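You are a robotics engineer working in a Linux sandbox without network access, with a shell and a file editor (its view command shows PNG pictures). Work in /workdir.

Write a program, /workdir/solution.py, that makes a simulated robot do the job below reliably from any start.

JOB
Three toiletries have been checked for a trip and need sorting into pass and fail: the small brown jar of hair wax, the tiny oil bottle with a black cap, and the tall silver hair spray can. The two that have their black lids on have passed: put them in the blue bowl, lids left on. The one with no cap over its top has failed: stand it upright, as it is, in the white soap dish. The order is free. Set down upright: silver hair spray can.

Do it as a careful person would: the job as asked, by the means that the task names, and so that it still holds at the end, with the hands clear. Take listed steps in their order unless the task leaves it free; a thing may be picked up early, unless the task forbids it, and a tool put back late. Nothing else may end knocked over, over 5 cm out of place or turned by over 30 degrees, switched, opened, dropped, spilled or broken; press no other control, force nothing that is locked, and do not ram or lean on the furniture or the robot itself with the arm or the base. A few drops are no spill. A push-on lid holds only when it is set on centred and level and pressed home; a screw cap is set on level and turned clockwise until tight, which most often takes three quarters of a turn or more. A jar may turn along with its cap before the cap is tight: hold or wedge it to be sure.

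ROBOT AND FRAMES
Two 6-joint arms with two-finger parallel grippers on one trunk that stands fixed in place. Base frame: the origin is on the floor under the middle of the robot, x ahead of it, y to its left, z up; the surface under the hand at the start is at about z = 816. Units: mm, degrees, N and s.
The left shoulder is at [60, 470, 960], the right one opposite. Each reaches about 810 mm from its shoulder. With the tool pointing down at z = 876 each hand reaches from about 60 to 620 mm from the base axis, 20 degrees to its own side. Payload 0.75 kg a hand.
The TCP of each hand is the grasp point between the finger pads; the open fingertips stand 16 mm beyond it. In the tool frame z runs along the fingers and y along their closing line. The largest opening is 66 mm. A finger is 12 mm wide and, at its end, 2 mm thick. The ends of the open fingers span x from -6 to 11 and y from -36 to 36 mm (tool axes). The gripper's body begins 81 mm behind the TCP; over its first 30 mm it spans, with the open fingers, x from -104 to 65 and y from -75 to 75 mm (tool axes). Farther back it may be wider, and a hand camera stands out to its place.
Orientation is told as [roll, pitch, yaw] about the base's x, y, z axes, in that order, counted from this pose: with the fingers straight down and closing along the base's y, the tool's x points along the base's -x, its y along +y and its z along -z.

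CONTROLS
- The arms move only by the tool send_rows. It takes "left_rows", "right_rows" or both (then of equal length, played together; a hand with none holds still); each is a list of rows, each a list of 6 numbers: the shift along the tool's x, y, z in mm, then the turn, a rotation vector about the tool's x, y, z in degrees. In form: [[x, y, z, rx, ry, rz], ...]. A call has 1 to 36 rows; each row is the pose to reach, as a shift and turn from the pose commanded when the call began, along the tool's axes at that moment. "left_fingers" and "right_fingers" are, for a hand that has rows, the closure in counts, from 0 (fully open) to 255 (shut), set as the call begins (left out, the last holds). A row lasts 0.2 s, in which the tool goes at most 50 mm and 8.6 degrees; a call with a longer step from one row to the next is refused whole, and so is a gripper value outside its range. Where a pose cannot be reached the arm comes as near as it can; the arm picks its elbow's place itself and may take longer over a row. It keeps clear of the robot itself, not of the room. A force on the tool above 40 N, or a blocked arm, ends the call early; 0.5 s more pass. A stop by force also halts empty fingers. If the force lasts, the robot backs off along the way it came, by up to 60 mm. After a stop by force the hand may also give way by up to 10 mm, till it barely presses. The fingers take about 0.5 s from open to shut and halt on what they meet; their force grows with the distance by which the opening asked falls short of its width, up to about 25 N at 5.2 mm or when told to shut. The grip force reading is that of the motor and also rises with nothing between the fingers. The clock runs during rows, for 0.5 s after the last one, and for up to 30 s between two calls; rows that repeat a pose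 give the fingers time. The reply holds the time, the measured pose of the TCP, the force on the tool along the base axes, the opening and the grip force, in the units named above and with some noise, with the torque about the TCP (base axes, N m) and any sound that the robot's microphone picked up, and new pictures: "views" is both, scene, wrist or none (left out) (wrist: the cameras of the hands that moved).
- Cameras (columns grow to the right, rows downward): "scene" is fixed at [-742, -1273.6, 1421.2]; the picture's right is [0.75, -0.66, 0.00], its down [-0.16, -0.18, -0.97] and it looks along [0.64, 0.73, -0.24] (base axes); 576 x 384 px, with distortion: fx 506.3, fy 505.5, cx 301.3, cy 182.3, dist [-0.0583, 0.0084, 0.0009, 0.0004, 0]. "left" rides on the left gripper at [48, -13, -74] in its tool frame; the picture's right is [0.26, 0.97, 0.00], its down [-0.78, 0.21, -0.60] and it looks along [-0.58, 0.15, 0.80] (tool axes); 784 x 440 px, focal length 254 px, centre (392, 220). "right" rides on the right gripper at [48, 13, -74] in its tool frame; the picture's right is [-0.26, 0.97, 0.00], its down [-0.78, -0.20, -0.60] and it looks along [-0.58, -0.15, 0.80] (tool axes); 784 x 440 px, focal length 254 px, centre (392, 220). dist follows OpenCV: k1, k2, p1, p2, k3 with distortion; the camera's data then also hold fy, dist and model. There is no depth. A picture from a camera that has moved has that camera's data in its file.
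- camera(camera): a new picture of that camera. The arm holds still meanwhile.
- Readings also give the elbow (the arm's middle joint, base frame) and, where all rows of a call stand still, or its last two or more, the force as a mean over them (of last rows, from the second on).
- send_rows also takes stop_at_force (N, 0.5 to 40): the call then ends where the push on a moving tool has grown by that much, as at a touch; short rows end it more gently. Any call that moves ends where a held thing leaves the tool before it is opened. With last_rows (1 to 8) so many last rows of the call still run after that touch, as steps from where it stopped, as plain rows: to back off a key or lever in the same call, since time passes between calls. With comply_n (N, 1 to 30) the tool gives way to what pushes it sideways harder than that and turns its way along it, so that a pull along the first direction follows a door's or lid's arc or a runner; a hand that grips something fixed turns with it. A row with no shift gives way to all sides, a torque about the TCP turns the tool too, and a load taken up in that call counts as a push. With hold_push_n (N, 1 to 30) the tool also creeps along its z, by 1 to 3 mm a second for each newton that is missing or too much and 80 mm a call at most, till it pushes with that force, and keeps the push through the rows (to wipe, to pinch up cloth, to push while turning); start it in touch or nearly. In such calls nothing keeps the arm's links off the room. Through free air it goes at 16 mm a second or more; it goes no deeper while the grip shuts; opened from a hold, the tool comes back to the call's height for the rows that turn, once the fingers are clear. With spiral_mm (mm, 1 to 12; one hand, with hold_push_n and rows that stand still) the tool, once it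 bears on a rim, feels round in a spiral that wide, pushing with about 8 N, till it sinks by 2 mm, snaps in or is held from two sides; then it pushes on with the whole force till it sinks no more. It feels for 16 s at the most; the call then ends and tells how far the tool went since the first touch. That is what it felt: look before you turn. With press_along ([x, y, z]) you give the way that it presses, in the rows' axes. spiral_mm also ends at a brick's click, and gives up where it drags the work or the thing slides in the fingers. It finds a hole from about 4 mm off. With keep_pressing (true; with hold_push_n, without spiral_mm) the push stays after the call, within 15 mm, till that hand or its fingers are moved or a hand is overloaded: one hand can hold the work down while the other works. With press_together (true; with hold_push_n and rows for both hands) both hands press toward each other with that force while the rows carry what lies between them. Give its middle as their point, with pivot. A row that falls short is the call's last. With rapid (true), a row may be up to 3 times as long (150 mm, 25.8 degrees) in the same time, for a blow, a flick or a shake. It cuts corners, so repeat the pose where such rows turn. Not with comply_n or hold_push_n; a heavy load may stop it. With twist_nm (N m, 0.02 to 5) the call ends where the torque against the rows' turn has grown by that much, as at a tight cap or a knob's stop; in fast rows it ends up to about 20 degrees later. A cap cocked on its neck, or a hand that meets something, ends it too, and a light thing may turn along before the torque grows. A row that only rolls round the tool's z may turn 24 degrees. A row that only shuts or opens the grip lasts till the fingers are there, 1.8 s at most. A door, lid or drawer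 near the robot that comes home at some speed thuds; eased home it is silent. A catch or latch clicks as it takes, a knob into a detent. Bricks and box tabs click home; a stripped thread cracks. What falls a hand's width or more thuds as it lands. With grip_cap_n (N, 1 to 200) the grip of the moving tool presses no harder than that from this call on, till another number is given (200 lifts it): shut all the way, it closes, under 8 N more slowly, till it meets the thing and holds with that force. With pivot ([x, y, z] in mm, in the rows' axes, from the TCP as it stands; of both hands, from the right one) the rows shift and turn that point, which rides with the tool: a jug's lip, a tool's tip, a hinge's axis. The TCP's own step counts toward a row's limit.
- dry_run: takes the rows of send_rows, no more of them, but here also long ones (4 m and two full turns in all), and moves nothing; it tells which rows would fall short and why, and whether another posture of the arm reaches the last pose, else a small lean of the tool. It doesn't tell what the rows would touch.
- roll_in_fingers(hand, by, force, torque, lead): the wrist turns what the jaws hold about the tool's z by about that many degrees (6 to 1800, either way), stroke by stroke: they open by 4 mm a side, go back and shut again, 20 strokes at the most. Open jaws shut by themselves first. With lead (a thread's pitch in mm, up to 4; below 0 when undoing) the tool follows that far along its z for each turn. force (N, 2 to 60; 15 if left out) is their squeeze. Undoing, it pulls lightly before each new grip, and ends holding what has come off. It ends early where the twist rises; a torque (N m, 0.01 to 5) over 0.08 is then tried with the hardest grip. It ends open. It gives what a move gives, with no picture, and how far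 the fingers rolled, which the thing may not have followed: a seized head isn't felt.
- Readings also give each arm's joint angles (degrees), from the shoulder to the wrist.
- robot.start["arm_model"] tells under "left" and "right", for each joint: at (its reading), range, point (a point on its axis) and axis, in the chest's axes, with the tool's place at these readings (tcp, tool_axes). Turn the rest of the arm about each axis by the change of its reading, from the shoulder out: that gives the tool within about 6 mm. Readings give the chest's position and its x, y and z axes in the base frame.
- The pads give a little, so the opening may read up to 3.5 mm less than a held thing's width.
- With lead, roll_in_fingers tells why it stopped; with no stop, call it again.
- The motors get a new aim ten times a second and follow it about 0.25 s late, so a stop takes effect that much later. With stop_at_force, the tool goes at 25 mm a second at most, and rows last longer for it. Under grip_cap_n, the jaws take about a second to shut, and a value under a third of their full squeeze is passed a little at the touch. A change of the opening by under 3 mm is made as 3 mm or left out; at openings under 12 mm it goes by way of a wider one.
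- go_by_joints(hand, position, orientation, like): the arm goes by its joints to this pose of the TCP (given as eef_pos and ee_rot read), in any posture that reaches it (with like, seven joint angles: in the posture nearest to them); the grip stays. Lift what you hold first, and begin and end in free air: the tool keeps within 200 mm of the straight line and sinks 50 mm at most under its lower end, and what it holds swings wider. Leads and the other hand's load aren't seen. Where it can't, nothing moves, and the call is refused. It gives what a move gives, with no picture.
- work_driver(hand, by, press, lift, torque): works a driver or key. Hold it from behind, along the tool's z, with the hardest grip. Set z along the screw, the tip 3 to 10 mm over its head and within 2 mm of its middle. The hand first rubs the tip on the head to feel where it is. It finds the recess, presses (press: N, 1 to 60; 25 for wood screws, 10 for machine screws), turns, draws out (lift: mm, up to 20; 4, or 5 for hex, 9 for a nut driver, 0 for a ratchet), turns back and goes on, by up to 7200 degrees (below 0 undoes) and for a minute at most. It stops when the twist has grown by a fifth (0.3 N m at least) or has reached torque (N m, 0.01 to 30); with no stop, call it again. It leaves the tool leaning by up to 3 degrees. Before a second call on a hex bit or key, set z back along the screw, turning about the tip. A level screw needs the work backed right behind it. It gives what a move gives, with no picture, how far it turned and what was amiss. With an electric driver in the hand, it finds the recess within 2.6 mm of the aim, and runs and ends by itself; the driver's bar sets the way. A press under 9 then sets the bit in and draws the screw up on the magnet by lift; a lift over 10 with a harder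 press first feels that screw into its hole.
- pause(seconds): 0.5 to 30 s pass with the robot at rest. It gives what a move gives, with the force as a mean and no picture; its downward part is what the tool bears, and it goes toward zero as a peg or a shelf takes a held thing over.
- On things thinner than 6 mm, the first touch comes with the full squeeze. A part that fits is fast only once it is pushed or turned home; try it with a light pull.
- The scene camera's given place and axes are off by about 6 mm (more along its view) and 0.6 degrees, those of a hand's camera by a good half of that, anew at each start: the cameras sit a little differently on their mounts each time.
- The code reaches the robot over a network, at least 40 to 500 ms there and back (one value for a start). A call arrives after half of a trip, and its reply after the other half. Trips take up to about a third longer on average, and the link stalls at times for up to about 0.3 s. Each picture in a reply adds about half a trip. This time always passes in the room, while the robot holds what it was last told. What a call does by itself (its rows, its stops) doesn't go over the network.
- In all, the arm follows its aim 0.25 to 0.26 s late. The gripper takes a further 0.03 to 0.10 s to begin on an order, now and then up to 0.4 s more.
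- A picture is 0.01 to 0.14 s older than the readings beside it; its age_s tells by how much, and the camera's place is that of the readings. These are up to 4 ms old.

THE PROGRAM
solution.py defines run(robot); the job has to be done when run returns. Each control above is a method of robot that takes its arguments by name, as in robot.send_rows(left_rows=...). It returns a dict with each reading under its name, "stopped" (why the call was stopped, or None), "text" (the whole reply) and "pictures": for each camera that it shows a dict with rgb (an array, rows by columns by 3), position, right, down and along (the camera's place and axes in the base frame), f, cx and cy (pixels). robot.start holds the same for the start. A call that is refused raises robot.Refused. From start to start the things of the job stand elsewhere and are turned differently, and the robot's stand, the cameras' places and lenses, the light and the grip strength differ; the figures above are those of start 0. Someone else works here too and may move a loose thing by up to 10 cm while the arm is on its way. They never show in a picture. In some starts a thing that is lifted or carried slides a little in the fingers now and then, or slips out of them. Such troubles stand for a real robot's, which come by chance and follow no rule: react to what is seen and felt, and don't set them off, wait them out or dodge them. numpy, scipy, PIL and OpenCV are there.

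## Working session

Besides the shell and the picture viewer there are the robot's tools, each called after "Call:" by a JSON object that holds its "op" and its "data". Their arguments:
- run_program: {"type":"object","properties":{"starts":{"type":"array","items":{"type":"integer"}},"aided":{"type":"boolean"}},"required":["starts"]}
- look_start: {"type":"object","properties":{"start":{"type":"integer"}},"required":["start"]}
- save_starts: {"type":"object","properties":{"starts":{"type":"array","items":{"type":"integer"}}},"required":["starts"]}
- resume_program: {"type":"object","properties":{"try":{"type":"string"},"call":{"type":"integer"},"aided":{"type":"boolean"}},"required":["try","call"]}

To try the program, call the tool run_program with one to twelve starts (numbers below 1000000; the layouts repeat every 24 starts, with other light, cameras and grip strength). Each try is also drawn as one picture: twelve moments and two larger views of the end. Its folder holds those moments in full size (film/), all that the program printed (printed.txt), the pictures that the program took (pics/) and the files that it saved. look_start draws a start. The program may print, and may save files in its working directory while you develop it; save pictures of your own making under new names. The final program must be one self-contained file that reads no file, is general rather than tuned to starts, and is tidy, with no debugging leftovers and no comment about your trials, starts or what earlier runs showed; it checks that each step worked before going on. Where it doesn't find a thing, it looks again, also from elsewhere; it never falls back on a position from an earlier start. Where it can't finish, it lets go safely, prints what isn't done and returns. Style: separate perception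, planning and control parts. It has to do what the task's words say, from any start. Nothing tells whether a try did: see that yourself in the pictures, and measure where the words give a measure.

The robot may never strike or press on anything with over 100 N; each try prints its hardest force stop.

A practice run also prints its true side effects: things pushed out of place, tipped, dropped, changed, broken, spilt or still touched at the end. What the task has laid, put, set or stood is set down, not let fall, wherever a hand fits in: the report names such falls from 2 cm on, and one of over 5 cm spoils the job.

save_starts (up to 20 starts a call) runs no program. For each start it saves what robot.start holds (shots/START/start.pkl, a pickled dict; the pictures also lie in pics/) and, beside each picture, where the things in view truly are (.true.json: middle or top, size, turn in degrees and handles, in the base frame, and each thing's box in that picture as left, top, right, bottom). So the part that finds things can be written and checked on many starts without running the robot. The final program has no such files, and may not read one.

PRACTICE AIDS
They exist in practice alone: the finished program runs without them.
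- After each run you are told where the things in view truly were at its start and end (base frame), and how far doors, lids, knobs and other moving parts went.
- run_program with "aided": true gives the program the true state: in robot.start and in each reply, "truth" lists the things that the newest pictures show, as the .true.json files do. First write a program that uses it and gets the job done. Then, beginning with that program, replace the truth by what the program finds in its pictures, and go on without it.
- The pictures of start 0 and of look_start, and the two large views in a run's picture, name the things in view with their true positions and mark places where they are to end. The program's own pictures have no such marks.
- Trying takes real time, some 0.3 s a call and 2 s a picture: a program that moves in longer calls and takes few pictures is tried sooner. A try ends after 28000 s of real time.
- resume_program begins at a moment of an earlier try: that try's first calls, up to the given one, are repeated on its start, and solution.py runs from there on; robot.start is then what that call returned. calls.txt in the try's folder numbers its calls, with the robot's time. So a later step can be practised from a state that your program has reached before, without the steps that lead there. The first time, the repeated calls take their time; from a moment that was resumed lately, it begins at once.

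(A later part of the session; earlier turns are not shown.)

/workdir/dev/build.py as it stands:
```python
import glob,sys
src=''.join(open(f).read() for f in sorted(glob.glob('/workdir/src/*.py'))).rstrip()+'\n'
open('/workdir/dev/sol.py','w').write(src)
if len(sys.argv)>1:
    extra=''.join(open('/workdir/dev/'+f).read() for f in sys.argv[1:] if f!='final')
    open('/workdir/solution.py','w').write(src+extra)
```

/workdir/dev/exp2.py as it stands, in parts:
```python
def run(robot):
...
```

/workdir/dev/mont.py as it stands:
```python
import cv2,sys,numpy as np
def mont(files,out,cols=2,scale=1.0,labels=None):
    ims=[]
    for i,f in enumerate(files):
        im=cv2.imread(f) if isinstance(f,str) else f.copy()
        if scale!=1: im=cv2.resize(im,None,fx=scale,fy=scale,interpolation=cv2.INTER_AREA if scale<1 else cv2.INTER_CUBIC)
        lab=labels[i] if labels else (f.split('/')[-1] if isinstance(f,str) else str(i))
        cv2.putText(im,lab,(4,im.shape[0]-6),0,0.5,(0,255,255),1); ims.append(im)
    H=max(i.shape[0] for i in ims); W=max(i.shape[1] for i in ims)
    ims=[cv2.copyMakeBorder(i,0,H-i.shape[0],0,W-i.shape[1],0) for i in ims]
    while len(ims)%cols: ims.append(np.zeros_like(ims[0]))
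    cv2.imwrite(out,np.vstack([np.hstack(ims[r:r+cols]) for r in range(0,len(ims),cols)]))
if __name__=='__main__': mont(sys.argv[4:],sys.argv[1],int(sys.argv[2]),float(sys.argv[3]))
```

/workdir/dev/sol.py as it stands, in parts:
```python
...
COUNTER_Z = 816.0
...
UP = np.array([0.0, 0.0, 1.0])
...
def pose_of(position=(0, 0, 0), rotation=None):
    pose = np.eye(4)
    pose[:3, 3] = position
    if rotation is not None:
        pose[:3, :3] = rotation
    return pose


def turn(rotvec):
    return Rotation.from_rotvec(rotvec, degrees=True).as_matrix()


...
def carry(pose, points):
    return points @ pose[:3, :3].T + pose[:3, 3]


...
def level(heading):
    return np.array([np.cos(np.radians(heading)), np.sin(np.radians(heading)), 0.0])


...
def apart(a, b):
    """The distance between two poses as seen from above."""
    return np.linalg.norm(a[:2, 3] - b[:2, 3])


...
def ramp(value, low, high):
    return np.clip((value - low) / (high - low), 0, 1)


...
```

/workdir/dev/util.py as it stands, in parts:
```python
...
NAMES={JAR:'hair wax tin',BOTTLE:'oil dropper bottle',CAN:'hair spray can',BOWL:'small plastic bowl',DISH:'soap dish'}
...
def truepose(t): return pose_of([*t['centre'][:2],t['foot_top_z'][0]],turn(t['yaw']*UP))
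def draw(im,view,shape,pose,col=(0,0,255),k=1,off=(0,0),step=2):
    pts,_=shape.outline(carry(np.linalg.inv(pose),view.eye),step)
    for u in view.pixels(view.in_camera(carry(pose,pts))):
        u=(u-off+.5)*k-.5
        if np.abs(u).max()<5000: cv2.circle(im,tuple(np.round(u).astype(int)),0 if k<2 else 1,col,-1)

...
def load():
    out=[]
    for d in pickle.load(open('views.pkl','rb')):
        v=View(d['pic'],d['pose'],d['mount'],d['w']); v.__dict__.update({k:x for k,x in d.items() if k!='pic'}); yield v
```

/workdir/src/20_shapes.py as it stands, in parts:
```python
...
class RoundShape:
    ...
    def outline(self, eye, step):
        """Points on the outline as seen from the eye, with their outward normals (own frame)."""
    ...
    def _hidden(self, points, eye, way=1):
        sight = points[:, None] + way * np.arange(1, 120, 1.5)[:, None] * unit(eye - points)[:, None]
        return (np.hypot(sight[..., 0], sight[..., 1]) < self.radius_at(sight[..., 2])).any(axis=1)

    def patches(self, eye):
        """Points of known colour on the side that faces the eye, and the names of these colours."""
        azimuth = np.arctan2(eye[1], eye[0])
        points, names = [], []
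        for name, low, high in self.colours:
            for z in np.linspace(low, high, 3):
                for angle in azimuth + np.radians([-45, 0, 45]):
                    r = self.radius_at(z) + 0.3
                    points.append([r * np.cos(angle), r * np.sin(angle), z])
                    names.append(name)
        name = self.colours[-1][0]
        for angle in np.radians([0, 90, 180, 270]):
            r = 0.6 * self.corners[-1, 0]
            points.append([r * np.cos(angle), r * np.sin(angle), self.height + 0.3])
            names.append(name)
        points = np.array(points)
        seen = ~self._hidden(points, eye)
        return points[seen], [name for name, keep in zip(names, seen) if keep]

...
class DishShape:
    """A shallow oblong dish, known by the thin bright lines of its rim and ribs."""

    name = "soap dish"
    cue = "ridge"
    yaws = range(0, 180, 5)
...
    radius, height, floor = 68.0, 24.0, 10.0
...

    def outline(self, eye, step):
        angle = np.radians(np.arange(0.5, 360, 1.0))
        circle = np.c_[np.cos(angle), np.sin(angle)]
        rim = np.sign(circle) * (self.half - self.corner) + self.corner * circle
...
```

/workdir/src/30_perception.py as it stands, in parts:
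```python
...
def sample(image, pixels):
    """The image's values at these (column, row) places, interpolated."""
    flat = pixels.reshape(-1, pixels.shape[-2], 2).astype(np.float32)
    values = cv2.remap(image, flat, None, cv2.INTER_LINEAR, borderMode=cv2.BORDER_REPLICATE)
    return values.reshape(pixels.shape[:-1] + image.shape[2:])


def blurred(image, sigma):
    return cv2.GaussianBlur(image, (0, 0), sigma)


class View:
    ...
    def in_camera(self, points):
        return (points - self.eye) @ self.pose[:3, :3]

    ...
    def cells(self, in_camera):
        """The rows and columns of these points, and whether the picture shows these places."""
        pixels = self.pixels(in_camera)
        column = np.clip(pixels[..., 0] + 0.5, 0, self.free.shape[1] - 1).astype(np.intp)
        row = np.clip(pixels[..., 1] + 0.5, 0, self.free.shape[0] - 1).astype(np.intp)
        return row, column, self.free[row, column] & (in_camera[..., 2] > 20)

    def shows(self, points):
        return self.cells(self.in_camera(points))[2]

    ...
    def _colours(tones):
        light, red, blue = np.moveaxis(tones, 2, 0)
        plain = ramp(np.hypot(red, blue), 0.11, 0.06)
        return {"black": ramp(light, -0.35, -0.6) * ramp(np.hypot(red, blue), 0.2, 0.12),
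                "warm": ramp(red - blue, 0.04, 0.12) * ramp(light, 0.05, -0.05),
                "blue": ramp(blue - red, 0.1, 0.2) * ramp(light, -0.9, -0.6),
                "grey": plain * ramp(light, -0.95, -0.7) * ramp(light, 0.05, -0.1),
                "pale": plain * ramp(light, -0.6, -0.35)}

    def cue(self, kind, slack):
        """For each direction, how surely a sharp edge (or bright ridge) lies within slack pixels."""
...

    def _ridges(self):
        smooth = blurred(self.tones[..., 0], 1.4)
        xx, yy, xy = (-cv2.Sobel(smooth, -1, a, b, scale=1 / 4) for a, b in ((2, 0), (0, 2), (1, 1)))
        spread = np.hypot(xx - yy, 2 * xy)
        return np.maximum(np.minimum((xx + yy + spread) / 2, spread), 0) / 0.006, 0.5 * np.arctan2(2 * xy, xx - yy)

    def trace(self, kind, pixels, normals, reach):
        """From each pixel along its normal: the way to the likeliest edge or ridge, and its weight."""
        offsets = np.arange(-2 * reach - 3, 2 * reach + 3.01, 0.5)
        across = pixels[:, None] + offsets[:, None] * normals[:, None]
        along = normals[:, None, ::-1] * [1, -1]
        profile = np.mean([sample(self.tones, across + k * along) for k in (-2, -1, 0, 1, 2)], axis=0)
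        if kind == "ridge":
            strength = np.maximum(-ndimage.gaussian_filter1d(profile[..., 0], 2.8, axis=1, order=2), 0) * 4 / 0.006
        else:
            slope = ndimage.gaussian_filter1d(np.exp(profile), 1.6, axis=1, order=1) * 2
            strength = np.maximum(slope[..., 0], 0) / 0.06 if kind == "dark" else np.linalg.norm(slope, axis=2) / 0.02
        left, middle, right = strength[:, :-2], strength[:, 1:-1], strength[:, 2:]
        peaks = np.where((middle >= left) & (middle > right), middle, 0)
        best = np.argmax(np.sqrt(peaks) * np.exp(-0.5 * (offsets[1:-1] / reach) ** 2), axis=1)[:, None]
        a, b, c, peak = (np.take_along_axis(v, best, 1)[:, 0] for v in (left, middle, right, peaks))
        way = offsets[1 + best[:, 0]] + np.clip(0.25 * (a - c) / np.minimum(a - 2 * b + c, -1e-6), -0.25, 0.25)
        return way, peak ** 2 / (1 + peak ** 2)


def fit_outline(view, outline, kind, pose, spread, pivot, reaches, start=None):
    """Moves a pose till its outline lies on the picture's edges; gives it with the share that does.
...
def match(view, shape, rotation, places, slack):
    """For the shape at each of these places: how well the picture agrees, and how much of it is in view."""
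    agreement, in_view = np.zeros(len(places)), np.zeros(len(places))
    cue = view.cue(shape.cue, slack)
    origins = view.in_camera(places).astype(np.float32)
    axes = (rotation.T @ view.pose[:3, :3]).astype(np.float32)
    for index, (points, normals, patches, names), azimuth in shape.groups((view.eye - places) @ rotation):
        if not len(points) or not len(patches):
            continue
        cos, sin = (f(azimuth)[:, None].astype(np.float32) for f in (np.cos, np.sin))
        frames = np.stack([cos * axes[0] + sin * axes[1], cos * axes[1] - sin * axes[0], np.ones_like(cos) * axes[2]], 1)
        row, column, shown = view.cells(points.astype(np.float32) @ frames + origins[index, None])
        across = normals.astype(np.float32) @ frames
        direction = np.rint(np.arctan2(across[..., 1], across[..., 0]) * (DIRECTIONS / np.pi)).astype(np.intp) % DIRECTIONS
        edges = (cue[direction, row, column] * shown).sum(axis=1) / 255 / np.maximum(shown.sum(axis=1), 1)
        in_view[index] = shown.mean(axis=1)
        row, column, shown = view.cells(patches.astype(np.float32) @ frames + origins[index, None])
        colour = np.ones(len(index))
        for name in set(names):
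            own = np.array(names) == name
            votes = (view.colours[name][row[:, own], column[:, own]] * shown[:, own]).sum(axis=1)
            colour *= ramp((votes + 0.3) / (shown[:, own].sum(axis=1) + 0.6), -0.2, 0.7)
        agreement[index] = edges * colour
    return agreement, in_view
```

```bash
cd /workdir; python3 - <<'E'
f='src/20_shapes.py'; s=open(f).read()
s=s.replace('''        points = np.array(points)
        seen = ~self._hidden(points, eye)
        return points[seen], [name''','''        points = np.array(points)
        seen = ~self._hidden(points, eye)
        return points[seen], [name''')
open(f,'w').write(s)
f='src/30_perception.py'; s=open(f).read()
a=s.index("    def _ridges(self):"); b=s.index("    def trace(")
s=s[:a]+'''    def _ridges(self):
        smooth = blurred(self.tones[..., 0], 1.7)
        xx, yy, xy = (-cv2.Sobel(smooth, -1, a, b) for a, b in ((2, 0), (0, 2), (1, 1)))
        normal = 0.5 * np.arctan2(2 * xy, xx - yy)
        pixels, across = np.indices(normal.shape)[::-1].transpose(1, 2, 0), np.dstack([np.cos(normal), np.sin(normal)])
        light = blurred(self.tones[..., 0], 1.0)
        beside = np.maximum(sample(light, pixels + 3.5 * across), sample(light, pixels - 3.5 * across))
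        return np.maximum(light - beside, 0) / 0.018, normal

'''+s[b:]
s=s.replace('''            strength = np.maximum(-ndimage.gaussian_filter1d(profile[..., 0], 2.8, axis=1, order=2), 0) * 4 / 0.006
''','''            light = ndimage.gaussian_filter1d(profile[..., 0], 2.0, axis=1)
            crest = light - np.maximum(np.roll(light, 7, axis=1), np.roll(light, -7, axis=1))
            crest = ndimage.maximum_filter1d(crest, 3, axis=1)
            strength = np.maximum(-ndimage.gaussian_filter1d(light, 2.0, axis=1, order=2), 0) * 4 / 0.006
            strength *= ramp(crest, 0.0, 0.015)
''')
s=s.replace("offsets = np.arange(-2 * reach - 3, 2 * reach + 3.01, 0.5)","offsets = np.arange(-2 * reach - 5, 2 * reach + 5.01, 0.5)")
s=s.replace('''                "pale": plain * ramp(light, -0.6, -0.35)}''','''                "pale": plain * ramp(light, -0.6, -0.35),
                "ground": np.maximum(plain * ramp(light, -0.55, -0.35), ramp(blue - red, 0.1, 0.2))}''')
s+='''
@dataclass
class Sighting:
    pose: np.ndarray
    quality: float
    in_view: float

    @property
    def worth(self):
        return self.quality * ramp(self.in_view, 0.0, 0.7) ** 0.5


def slack_at(view, point, tolerance):
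    return int(np.clip(round(tolerance * view.focal / np.linalg.norm(point - view.eye)), 1, 7))


def grounded(view, shape, places):
    """For each place, how surely the counter (or the bowl) shows around it."""
    around = [(shape.radius + 14) * level(heading) for heading in range(0, 360, 45)]
    row, column, shown = view.cells(view.in_camera(places[:, None] * [1, 1, 0] + [0, 0, COUNTER_Z] + around))
    votes = (view.colours["ground"][row, column] * shown).sum(axis=1)
    return ramp((votes + 0.5) / (shown.sum(axis=1) + 1), 0.0, 0.45)


def refine(view, shape, pose, spread, start=None):
    """Fits the shape to the picture from a near guess."""
    middle = np.array([0, 0, shape.height / 2])
    distance = np.linalg.norm(carry(pose, middle) - view.eye)
    step = max(2.0, distance / 130, shape.radius / 16)
    reach = float(np.clip(600 / distance, 2, 5))
    pose, share = fit_outline(view, lambda eye: shape.outline(eye, step), shape.cue, pose, spread, middle,
                              (reach, 0.7 * reach, 1.5, 1.0), start)
    edges, colour, in_view = match(view, shape, pose[:3, :3], pose[None, :3, 3], slack_at(view, pose[:3, 3], 1.5))
    return Sighting(pose, np.sqrt(share * edges[0]) * colour[0], in_view[0])


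def search(view, shape, centre, span, rotations, step=4.0, heights=(0,), keep=5, spread=(20, 20, 10, 0.3, 0.3, 5)):
    """Sightings of the shape within span (x, y) of the centre, the best first."""
    axes = [np.arange(-(reach // step), reach // step + 1) * step for reach in span]
    places = centre + np.stack(np.meshgrid(*axes, heights), -1).reshape(-1, 3)
    places = places[np.any([view.shows(places + z * UP) for z in (0, shape.height / 2, shape.height)], axis=0)]
    if not len(places):
        return []
    slack = slack_at(view, places[np.linalg.norm(places - centre, axis=1).argmin()] + shape.height / 2 * UP, 0.65 * step)
    scores = []
    for rotation in rotations:
        edges, colour, in_view = match(view, shape, rotation, places, slack)
        scores.append(edges * colour * ramp(in_view, 0.15, 0.7) ** 0.5)
    best, scores = np.argmax(scores, axis=0), np.max(scores, axis=0) * grounded(view, shape, places)
    sightings = []
    while len(sightings) < keep and scores.max() > 0.25:
        i = scores.argmax()
        sighting = refine(view, shape, pose_of(places[i], rotations[best[i]]), spread)
        sighting.quality *= grounded(view, shape, sighting.pose[None, :3, 3])[0]
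        sightings.append(sighting)
        scores[np.linalg.norm(places - places[i], axis=1) < 3.5 * step] = 0
    return sorted(sightings, key=lambda sighting: -sighting.worth)

'''
s=s.replace('''    """For the shape at each of these places: how well the picture agrees, and how much of it is in view."""
    agreement, in_view = np.zeros(len(places)), np.zeros(len(places))''','''    """For the shape at each of these places: how well edges and colours agree, and how much is in view."""
    edges, colour, in_view = np.zeros(len(places)), np.ones(len(places)), np.zeros(len(places))''')
s=s.replace("        edges = (cue[direction","        edges[index] = (cue[direction").replace("        colour = np.ones(len(index))\n","").replace("            colour *= ramp((votes","            colour[index] *= ramp((votes").replace("        agreement[index] = edges * colour\n    return agreement, in_view","    return edges, colour, in_view")
open(f,'w').write(s)
E
sed -i 's/yaws = range(0, 180, 5)/yaws = range(0, 180, 9)/' src/20_shapes.py; python3 dev/build.py; cd dev; sed -i 's/a,vis=match(v,sh,P0\[:3,:3\],\(.*\))$/a,c,vis=match(v,sh,P0[:3,:3],\1); a=a*c/' util.py; cat > a10.py <<'E'
from util import *
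import sys
np.set_printoptions(precision=2)
S={sh.name:[[],[]] for sh in NAMES}; bad=[]
for v in load():
    for sh,n in NAMES.items():
        P0=truepose(v.TR[n]); R=search(v,sh,np.array([400,40,816.]),(230,460),[turn(y*UP) for y in sh.yaws])
        vis=match(v,sh,P0[:3,:3],P0[None,:3,3],1)[2][0]; dist=np.linalg.norm(P0[:3,3]-v.eye)
        t=[r for r in R if apart(r.pose,P0)<32]; f=[r for r in R if apart(r.pose,P0)>=32]
        if vis>.6 and dist<600:
            S[sh.name][0].append(t[0].worth if t else 0)
            if not t or t[0].worth<.55: bad.append((t[0].worth if t else 0,'miss',v,sh,t[0].pose if t else P0))
        S[sh.name][1].append(f[0].worth if f else 0)
        if f and f[0].worth>.5: bad.append((f[0].worth,'false',v,sh,f[0].pose))
for n,(t,f) in S.items(): print(n,len(t),'true',np.sort(t)[:8],np.median(t).round(2),'false',np.sort(f)[::-1][:8])
ims=[];labs=[]
for w,kind,v,sh,P in sorted(bad,key=lambda b:(b[1],-b[0]))[:40]:
    u=v.pixels(v.in_camera(carry(P,np.array([0,0,sh.height/2])))); c=np.clip(u,[75,75],[784-75,440-75]).astype(int)
    im=v.rgb[...,::-1].copy(); draw(im,v,sh,P,step=5); ims.append(im[c[1]-75:c[1]+75,c[0]-75:c[0]+75]); labs.append(f'{kind[0]}{w:.2f} {sh.name[-4:]} {v.run[9:]}{v.tag[:4]}')
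if ims: mont(ims,'../view/a.png',8,1.25,labs)
E
time python3 a10.py
```

```text
hair wax jar 46 true [0.59 0.61 0.66 0.67 0.7  0.72 0.74 0.74] 0.85 false [0.44 0.37 0.37 0.36 0.36 0.36 0.33 0.32]
oil bottle 34 true [0.   0.   0.   0.   0.2  0.52 0.53 0.54] 0.73 false [0.66 0.44 0.43 0.43 0.43 0.43 0.42 0.42]
hair spray can 56 true [0.5  0.56 0.61 0.62 0.63 0.66 0.67 0.67] 0.8 false [0.73 0.69 0.66 0.66 0.64 0.61 0.58 0.56]
blue bowl 25 true [0.65 0.69 0.72 0.73 0.73 0.74 0.75 0.76] 0.8 false [0.45 0.42 0.41 0.4  0.4  0.39 0.38 0.38]
soap dish 44 true [0.37 0.41 0.44 0.44 0.45 0.48 0.5  0.53] 0.62 false [0.51 0.46 0.45 0.43 0.42 0.41 0.41 0.41]
real	2m13.592s
user	2m10.054s
sys	0m3.999s
```

View /workdir/view/a.png

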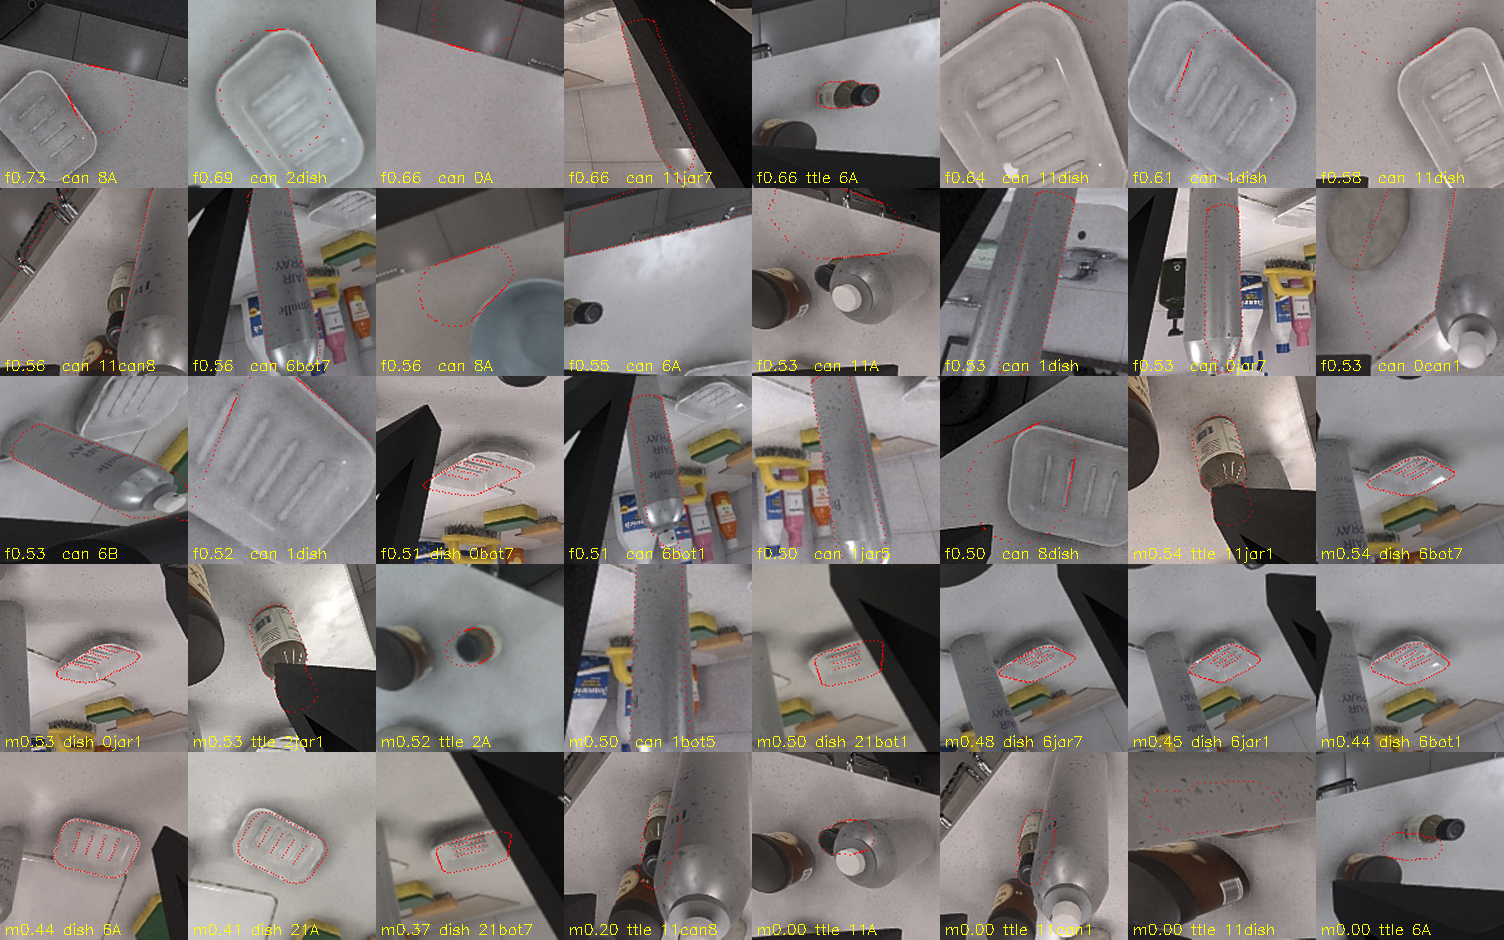

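```bash
cd /workdir && ls -la . src dev runs && cat src/10_geometry.py src/20_shapes.py
```

```text
.:
total 44
drwxr-xr-x  9 agent agent 4096 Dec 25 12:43 .
drwxr-xr-x 22 root  root  4096 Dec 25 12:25 ..
drwxr-xr-x  2 agent agent 4096 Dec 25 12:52 dev
drwxr-xr-x  2 agent agent 4096 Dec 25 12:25 pics
drwxr-xr-x  9 agent agent 4096 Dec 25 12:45 runs
drwxr-xr-x 26 agent agent 4096 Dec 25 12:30 shots
-rw-r--r--  1 agent agent 3775 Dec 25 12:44 solution.py
drwxr-xr-x  2 agent agent 4096 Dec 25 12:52 src
drwxr-xr-x  3 agent agent 4096 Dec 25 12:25 start0
-rw-r--r--  1 agent agent  700 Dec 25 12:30 tools_truth.py
drwxr-xr-x  2 agent agent 4096 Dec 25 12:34 view

dev:
total 92192
drwxr-xr-x 2 agent agent     4096 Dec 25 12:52 .
drwxr-xr-x 9 agent agent     4096 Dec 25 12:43 ..
-rw-r--r-- 1 agent agent      797 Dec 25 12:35 a1.py
-rw-r--r-- 1 agent agent     1313 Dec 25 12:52 a10.py
-rw-r--r-- 1 agent agent     1025 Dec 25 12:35 a2.py
-rw-r--r-- 1 agent agent     3559 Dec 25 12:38 a3.py
-rw-r--r-- 1 agent agent      580 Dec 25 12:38 a4.py
-rw-r--r-- 1 agent agent      874 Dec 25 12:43 a5.py
-rw-r--r-- 1 agent agent     1329 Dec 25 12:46 a6.py
-rw-r--r-- 1 agent agent     1741 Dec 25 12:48 a7.py
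-rw-r--r-- 1 agent agent     2648 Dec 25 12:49 a8.py
-rw-r--r-- 1 agent agent      835 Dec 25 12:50 a9.py
-rw-r--r-- 1 agent agent      309 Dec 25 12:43 build.py
-rw-r--r-- 1 agent agent     2128 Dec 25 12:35 cam.py
-rw-r--r-- 1 agent agent     1702 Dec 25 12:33 exp1.py
-rw-r--r-- 1 agent agent     1949 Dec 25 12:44 exp2.py
-rw-r--r-- 1 agent agent     1826 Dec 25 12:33 exp_base.py
-rw-r--r-- 1 agent agent      861 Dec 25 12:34 mont.py
-rw-r--r-- 1 agent agent    28689 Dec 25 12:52 sol.py
-rw-r--r-- 1 agent agent     2709 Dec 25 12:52 util.py
-rw-r--r-- 1 agent agent 94293162 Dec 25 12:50 views.pkl

runs:
total 36
drwxr-xr-x 9 agent agent 4096 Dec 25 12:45 .
drwxr-xr-x 9 agent agent 4096 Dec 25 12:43 ..
drwxr-xr-x 4 agent agent 4096 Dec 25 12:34 003_start1
drwxr-xr-x 4 agent agent 4096 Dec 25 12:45 004_start0
drwxr-xr-x 4 agent agent 4096 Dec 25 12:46 004_start11
drwxr-xr-x 4 agent agent 4096 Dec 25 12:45 004_start2
drwxr-xr-x 4 agent agent 4096 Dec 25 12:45 004_start21
drwxr-xr-x 4 agent agent 4096 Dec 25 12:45 004_start6
drwxr-xr-x 4 agent agent 4096 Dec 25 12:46 004_start8

src:
total 44
drwxr-xr-x 2 agent agent  4096 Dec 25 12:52 .
drwxr-xr-x 9 agent agent  4096 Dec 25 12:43 ..
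-rw-r--r-- 1 agent agent  2171 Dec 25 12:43 10_geometry.py
-rw-r--r-- 1 agent agent  6738 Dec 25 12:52 20_shapes.py
-rw-r--r-- 1 agent agent 16879 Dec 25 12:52 30_perception.py
-rw-r--r-- 1 agent agent  2902 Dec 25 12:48 40_kinematics.py
"""Sort three toiletries: the lidded two into the bowl, the open spray can upright into the soap dish.

The parts, in order: geometry, shapes, perception, planning, control, and the job itself.
Lengths are in mm and angles in degrees; a pose is a 4 x 4 matrix in the base frame.
"""
from dataclasses import dataclass

import cv2
import numpy as np
from scipy import ndimage
from scipy.spatial.transform import Rotation

COUNTER_Z = 816.0
HANDS = ("left", "right")
UP = np.array([0.0, 0.0, 1.0])


# ---------------------------------------------------------------- geometry

def pose_of(position=(0, 0, 0), rotation=None):
    pose = np.eye(4)
    pose[:3, 3] = position
    if rotation is not None:
        pose[:3, :3] = rotation
    return pose


def turn(rotvec):
    return Rotation.from_rotvec(rotvec, degrees=True).as_matrix()


def rotvec_of(rotation):
    return Rotation.from_matrix(rotation).as_rotvec(degrees=True)


def turn_about(point, rotation):
    return pose_of(point - rotation @ point, rotation)


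def shifted(pose, by):
    return pose_of(pose[:3, 3] + by, pose[:3, :3])


def carry(pose, points):
    return points @ pose[:3, :3].T + pose[:3, 3]


def unit(vectors):
    return vectors / np.maximum(np.linalg.norm(vectors, axis=-1, keepdims=True), 1e-9)


def level(heading):
    return np.array([np.cos(np.radians(heading)), np.sin(np.radians(heading)), 0.0])


def heading_of(vector):
    return np.degrees(np.arctan2(vector[1], vector[0]))


def tilt_of(pose):
    return np.degrees(np.arccos(np.clip(pose[2, 2], -1, 1)))


def apart(a, b):
    """The distance between two poses as seen from above."""
    return np.linalg.norm(a[:2, 3] - b[:2, 3])


def blend(a, b, part):
    rotation = turn(part * rotvec_of(b[:3, :3] @ a[:3, :3].T)) @ a[:3, :3]
    return pose_of(a[:3, 3] + part * (b[:3, 3] - a[:3, 3]), rotation)


def ramp(value, low, high):
    return np.clip((value - low) / (high - low), 0, 1)


FINGERS_DOWN = np.diag([-1.0, 1.0, -1.0])


def tool_rotation(heading, lean):
    """Fingers down and closing level, then leaning so that they point toward the heading."""
    return turn(heading * UP) @ turn([0, -lean, 0]) @ FINGERS_DOWN


# ---------------------------------------------------------------- shapes

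class RoundShape:
    """A body of revolution, given by its (radius, height) corners from the foot up."""

    cue = "edge"
    yaws = (0,)

    def __init__(self, name, corners, colours):
        self.name = name
        self.corners = np.array(corners, float)
        self.colours = colours
        self.radius, self.height = self.corners.max(axis=0)
        self._samples = {}

    def radius_at(self, z):
        return np.interp(z, self.corners[:, 1], self.corners[:, 0], left=-1, right=-1)

    def outline(self, eye, step):
        """Points on the outline as seen from the eye, with their outward normals (own frame)."""
        far, azimuth = max(np.hypot(eye[0], eye[1]), 1e-3), np.arctan2(eye[1], eye[0])
        ring = np.vstack([[0, 0], self.corners, [0, self.height]])
        run = np.diff(ring, axis=0)
        out = unit(np.c_[run[:, 1], -run[:, 0]])
        lift = out[:, 1] * (eye[2] - ring[:-1, 1]) - out[:, 0] * ring[:-1, 0]
        rows = []
        for i in range(len(run)):
            if abs(lift[i]) < out[i, 0] * far:
                count = max(1, round(np.linalg.norm(run[i]) / step))
                for part in (np.arange(count) + 0.5) / count:
                    for side in (-1, 1):
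                        angle = side * np.arccos(-lift[i] / (out[i, 0] * far))
                        rows.append([*(ring[i] + part * run[i]), angle, *out[i]])
            if i and run[i - 1, 0] * run[i, 1] > run[i - 1, 1] * run[i, 0]:
                count = max(8, round(2 * np.pi * ring[i, 0] / step))
                for angle in (np.arange(count) + 0.5) * 2 * np.pi / count:
                    a, b = out[i - 1:i + 1, 0] * far * np.cos(angle) + lift[i - 1:i + 1]
                    if a * b < 0:
                        rows.append([*ring[i], angle, *(abs(b) * out[i - 1] + abs(a) * out[i])])
        r, z, angle, out_r, out_z = np.array(rows).reshape(-1, 5).T
        cos, sin = np.cos(angle + azimuth), np.sin(angle + azimuth)
        points, normals = np.c_[r * cos, r * sin, z], unit(np.c_[out_r * cos, out_r * sin, out_z])
        seen = ~self._hidden(points + 0.3 * normals, eye) & ~self._hidden(points + 0.3 * normals, eye, -1)
        return points[seen], normals[seen]

    def _hidden(self, points, eye, way=1):
        sight = points[:, None] + way * np.arange(1, 120, 1.5)[:, None] * unit(eye - points)[:, None]
        return (np.hypot(sight[..., 0], sight[..., 1]) < self.radius_at(sight[..., 2])).any(axis=1)

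    def patches(self, eye):
        """Points of known colour on the side that faces the eye, and the names of these colours."""
        azimuth = np.arctan2(eye[1], eye[0])
        points, names = [], []
        for name, low, high in self.colours:
            for z in np.linspace(low, high, 3):
                for angle in azimuth + np.radians([-45, 0, 45]):
                    r = self.radius_at(z) + 0.3
                    points.append([r * np.cos(angle), r * np.sin(angle), z])
                    names.append(name)
        name = self.colours[-1][0]
        for angle in np.radians([0, 90, 180, 270]):
            r = 0.6 * self.corners[-1, 0]
            points.append([r * np.cos(angle), r * np.sin(angle), self.height + 0.3])
            names.append(name)
        points = np.array(points)
        seen = ~self._hidden(points, eye)
        return points[seen], [name for name, keep in zip(names, seen) if keep]

    def groups(self, eyes):
        """Sorts many viewpoints into like ones: yields their indices, one eye for all, and their azimuths."""
        offset = eyes - [0, 0, self.height / 2]
        reach = np.linalg.norm(offset, axis=1)
        slope = np.round(np.degrees(np.arccos(offset[:, 2] / reach)) / 4).astype(int)
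        size = np.round(np.log(reach) / 0.25).astype(int)
        keys = 100 * slope + size
        for key in np.unique(keys):
            index = np.flatnonzero(keys == key)
            polar, distance = np.radians(4 * (key // 100)), np.exp(0.25 * (key % 100))
            if key not in self._samples:
                eye = np.array([distance * np.sin(polar), 0, distance * np.cos(polar) + self.height / 2])
                self._samples[key] = (*self.outline(eye, (self.height + 2 * self.radius) / 24), *self.patches(eye))
            yield index, self._samples[key], np.arctan2(eyes[index, 1], eyes[index, 0])


class DishShape:
    """A shallow oblong dish, known by the thin bright lines of its rim and ribs."""

    name = "soap dish"
    cue = "ridge"
    yaws = range(0, 180, 9)
    half, corner = np.array([60.7, 43.1]), 24.0
    radius, height, floor = 68.0, 24.0, 10.0
    ribs, rib_half = (-30.9, -10.3, 10.3, 30.9), 21.0

    def outline(self, eye, step):
        angle = np.radians(np.arange(0.5, 360, 1.0))
        circle = np.c_[np.cos(angle), np.sin(angle)]
        rim = np.sign(circle) * (self.half - self.corner) + self.corner * circle
        rim = np.vstack([rim, rim[:1]])
        way = np.r_[0, np.cumsum(np.linalg.norm(np.diff(rim, axis=0), axis=1))]
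        here, ahead = (np.c_[[np.interp(np.arange(0, way[-1] - 1, step) + k, way, c) for c in rim.T]].T for k in (0, 0.5))
        points = [[*point, self.height] for point in here]
        tangents = [[*tangent, 0] for tangent in ahead - here]
        for x in self.ribs:
            for y in np.arange(-self.rib_half + step / 2, self.rib_half, step):
                points.append([x, y, self.floor])
                tangents.append([0, 1, 0])
        points = np.array(points)
        return points, unit(np.cross(tangents, eye - points))

    def patches(self, eye):
        points = np.array([[x, y, self.floor] for x in (-40, -20, 0, 20, 40) for y in (-15, 15)], float)
        return points, ["pale"] * len(points)

    def groups(self, eyes):
        eye = eyes.mean(axis=0)
        yield np.arange(len(eyes)), (*self.outline(eye, 10.0), *self.patches(eye)), np.zeros(len(eyes))


JAR = RoundShape("hair wax jar", [(24, 0), (25.7, 2), (25.7, 56), (27.7, 56.1), (27.7, 70), (26.3, 71.6)],
                 [("warm", 15, 45), ("black", 60, 69)])
BOTTLE = RoundShape("oil bottle", [(14, 0), (15.6, 2), (15.6, 45), (13.8, 50), (10.8, 54.5), (8.5, 57), (8.5, 64),
                                   (11.6, 64.1), (11.6, 80), (10.2, 81.6)],
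                    [("warm", 10, 50), ("black", 68, 79)])
CAN = RoundShape("hair spray can", [(22, 0), (23, 1.5), (23, 163), (21.8, 169), (17.9, 177.5), (13, 183),
                                    (13, 188), (7.5, 188.1), (7.5, 200), (6.3, 202.7)],
                 [("grey", 15, 75), ("grey", 100, 160), ("pale", 192, 199)])
BOWL = RoundShape("blue bowl", [(35, 0), (58, 15), (74, 40), (84, 70.5)], [("blue", 30, 66)])
DISH = DishShape()
```

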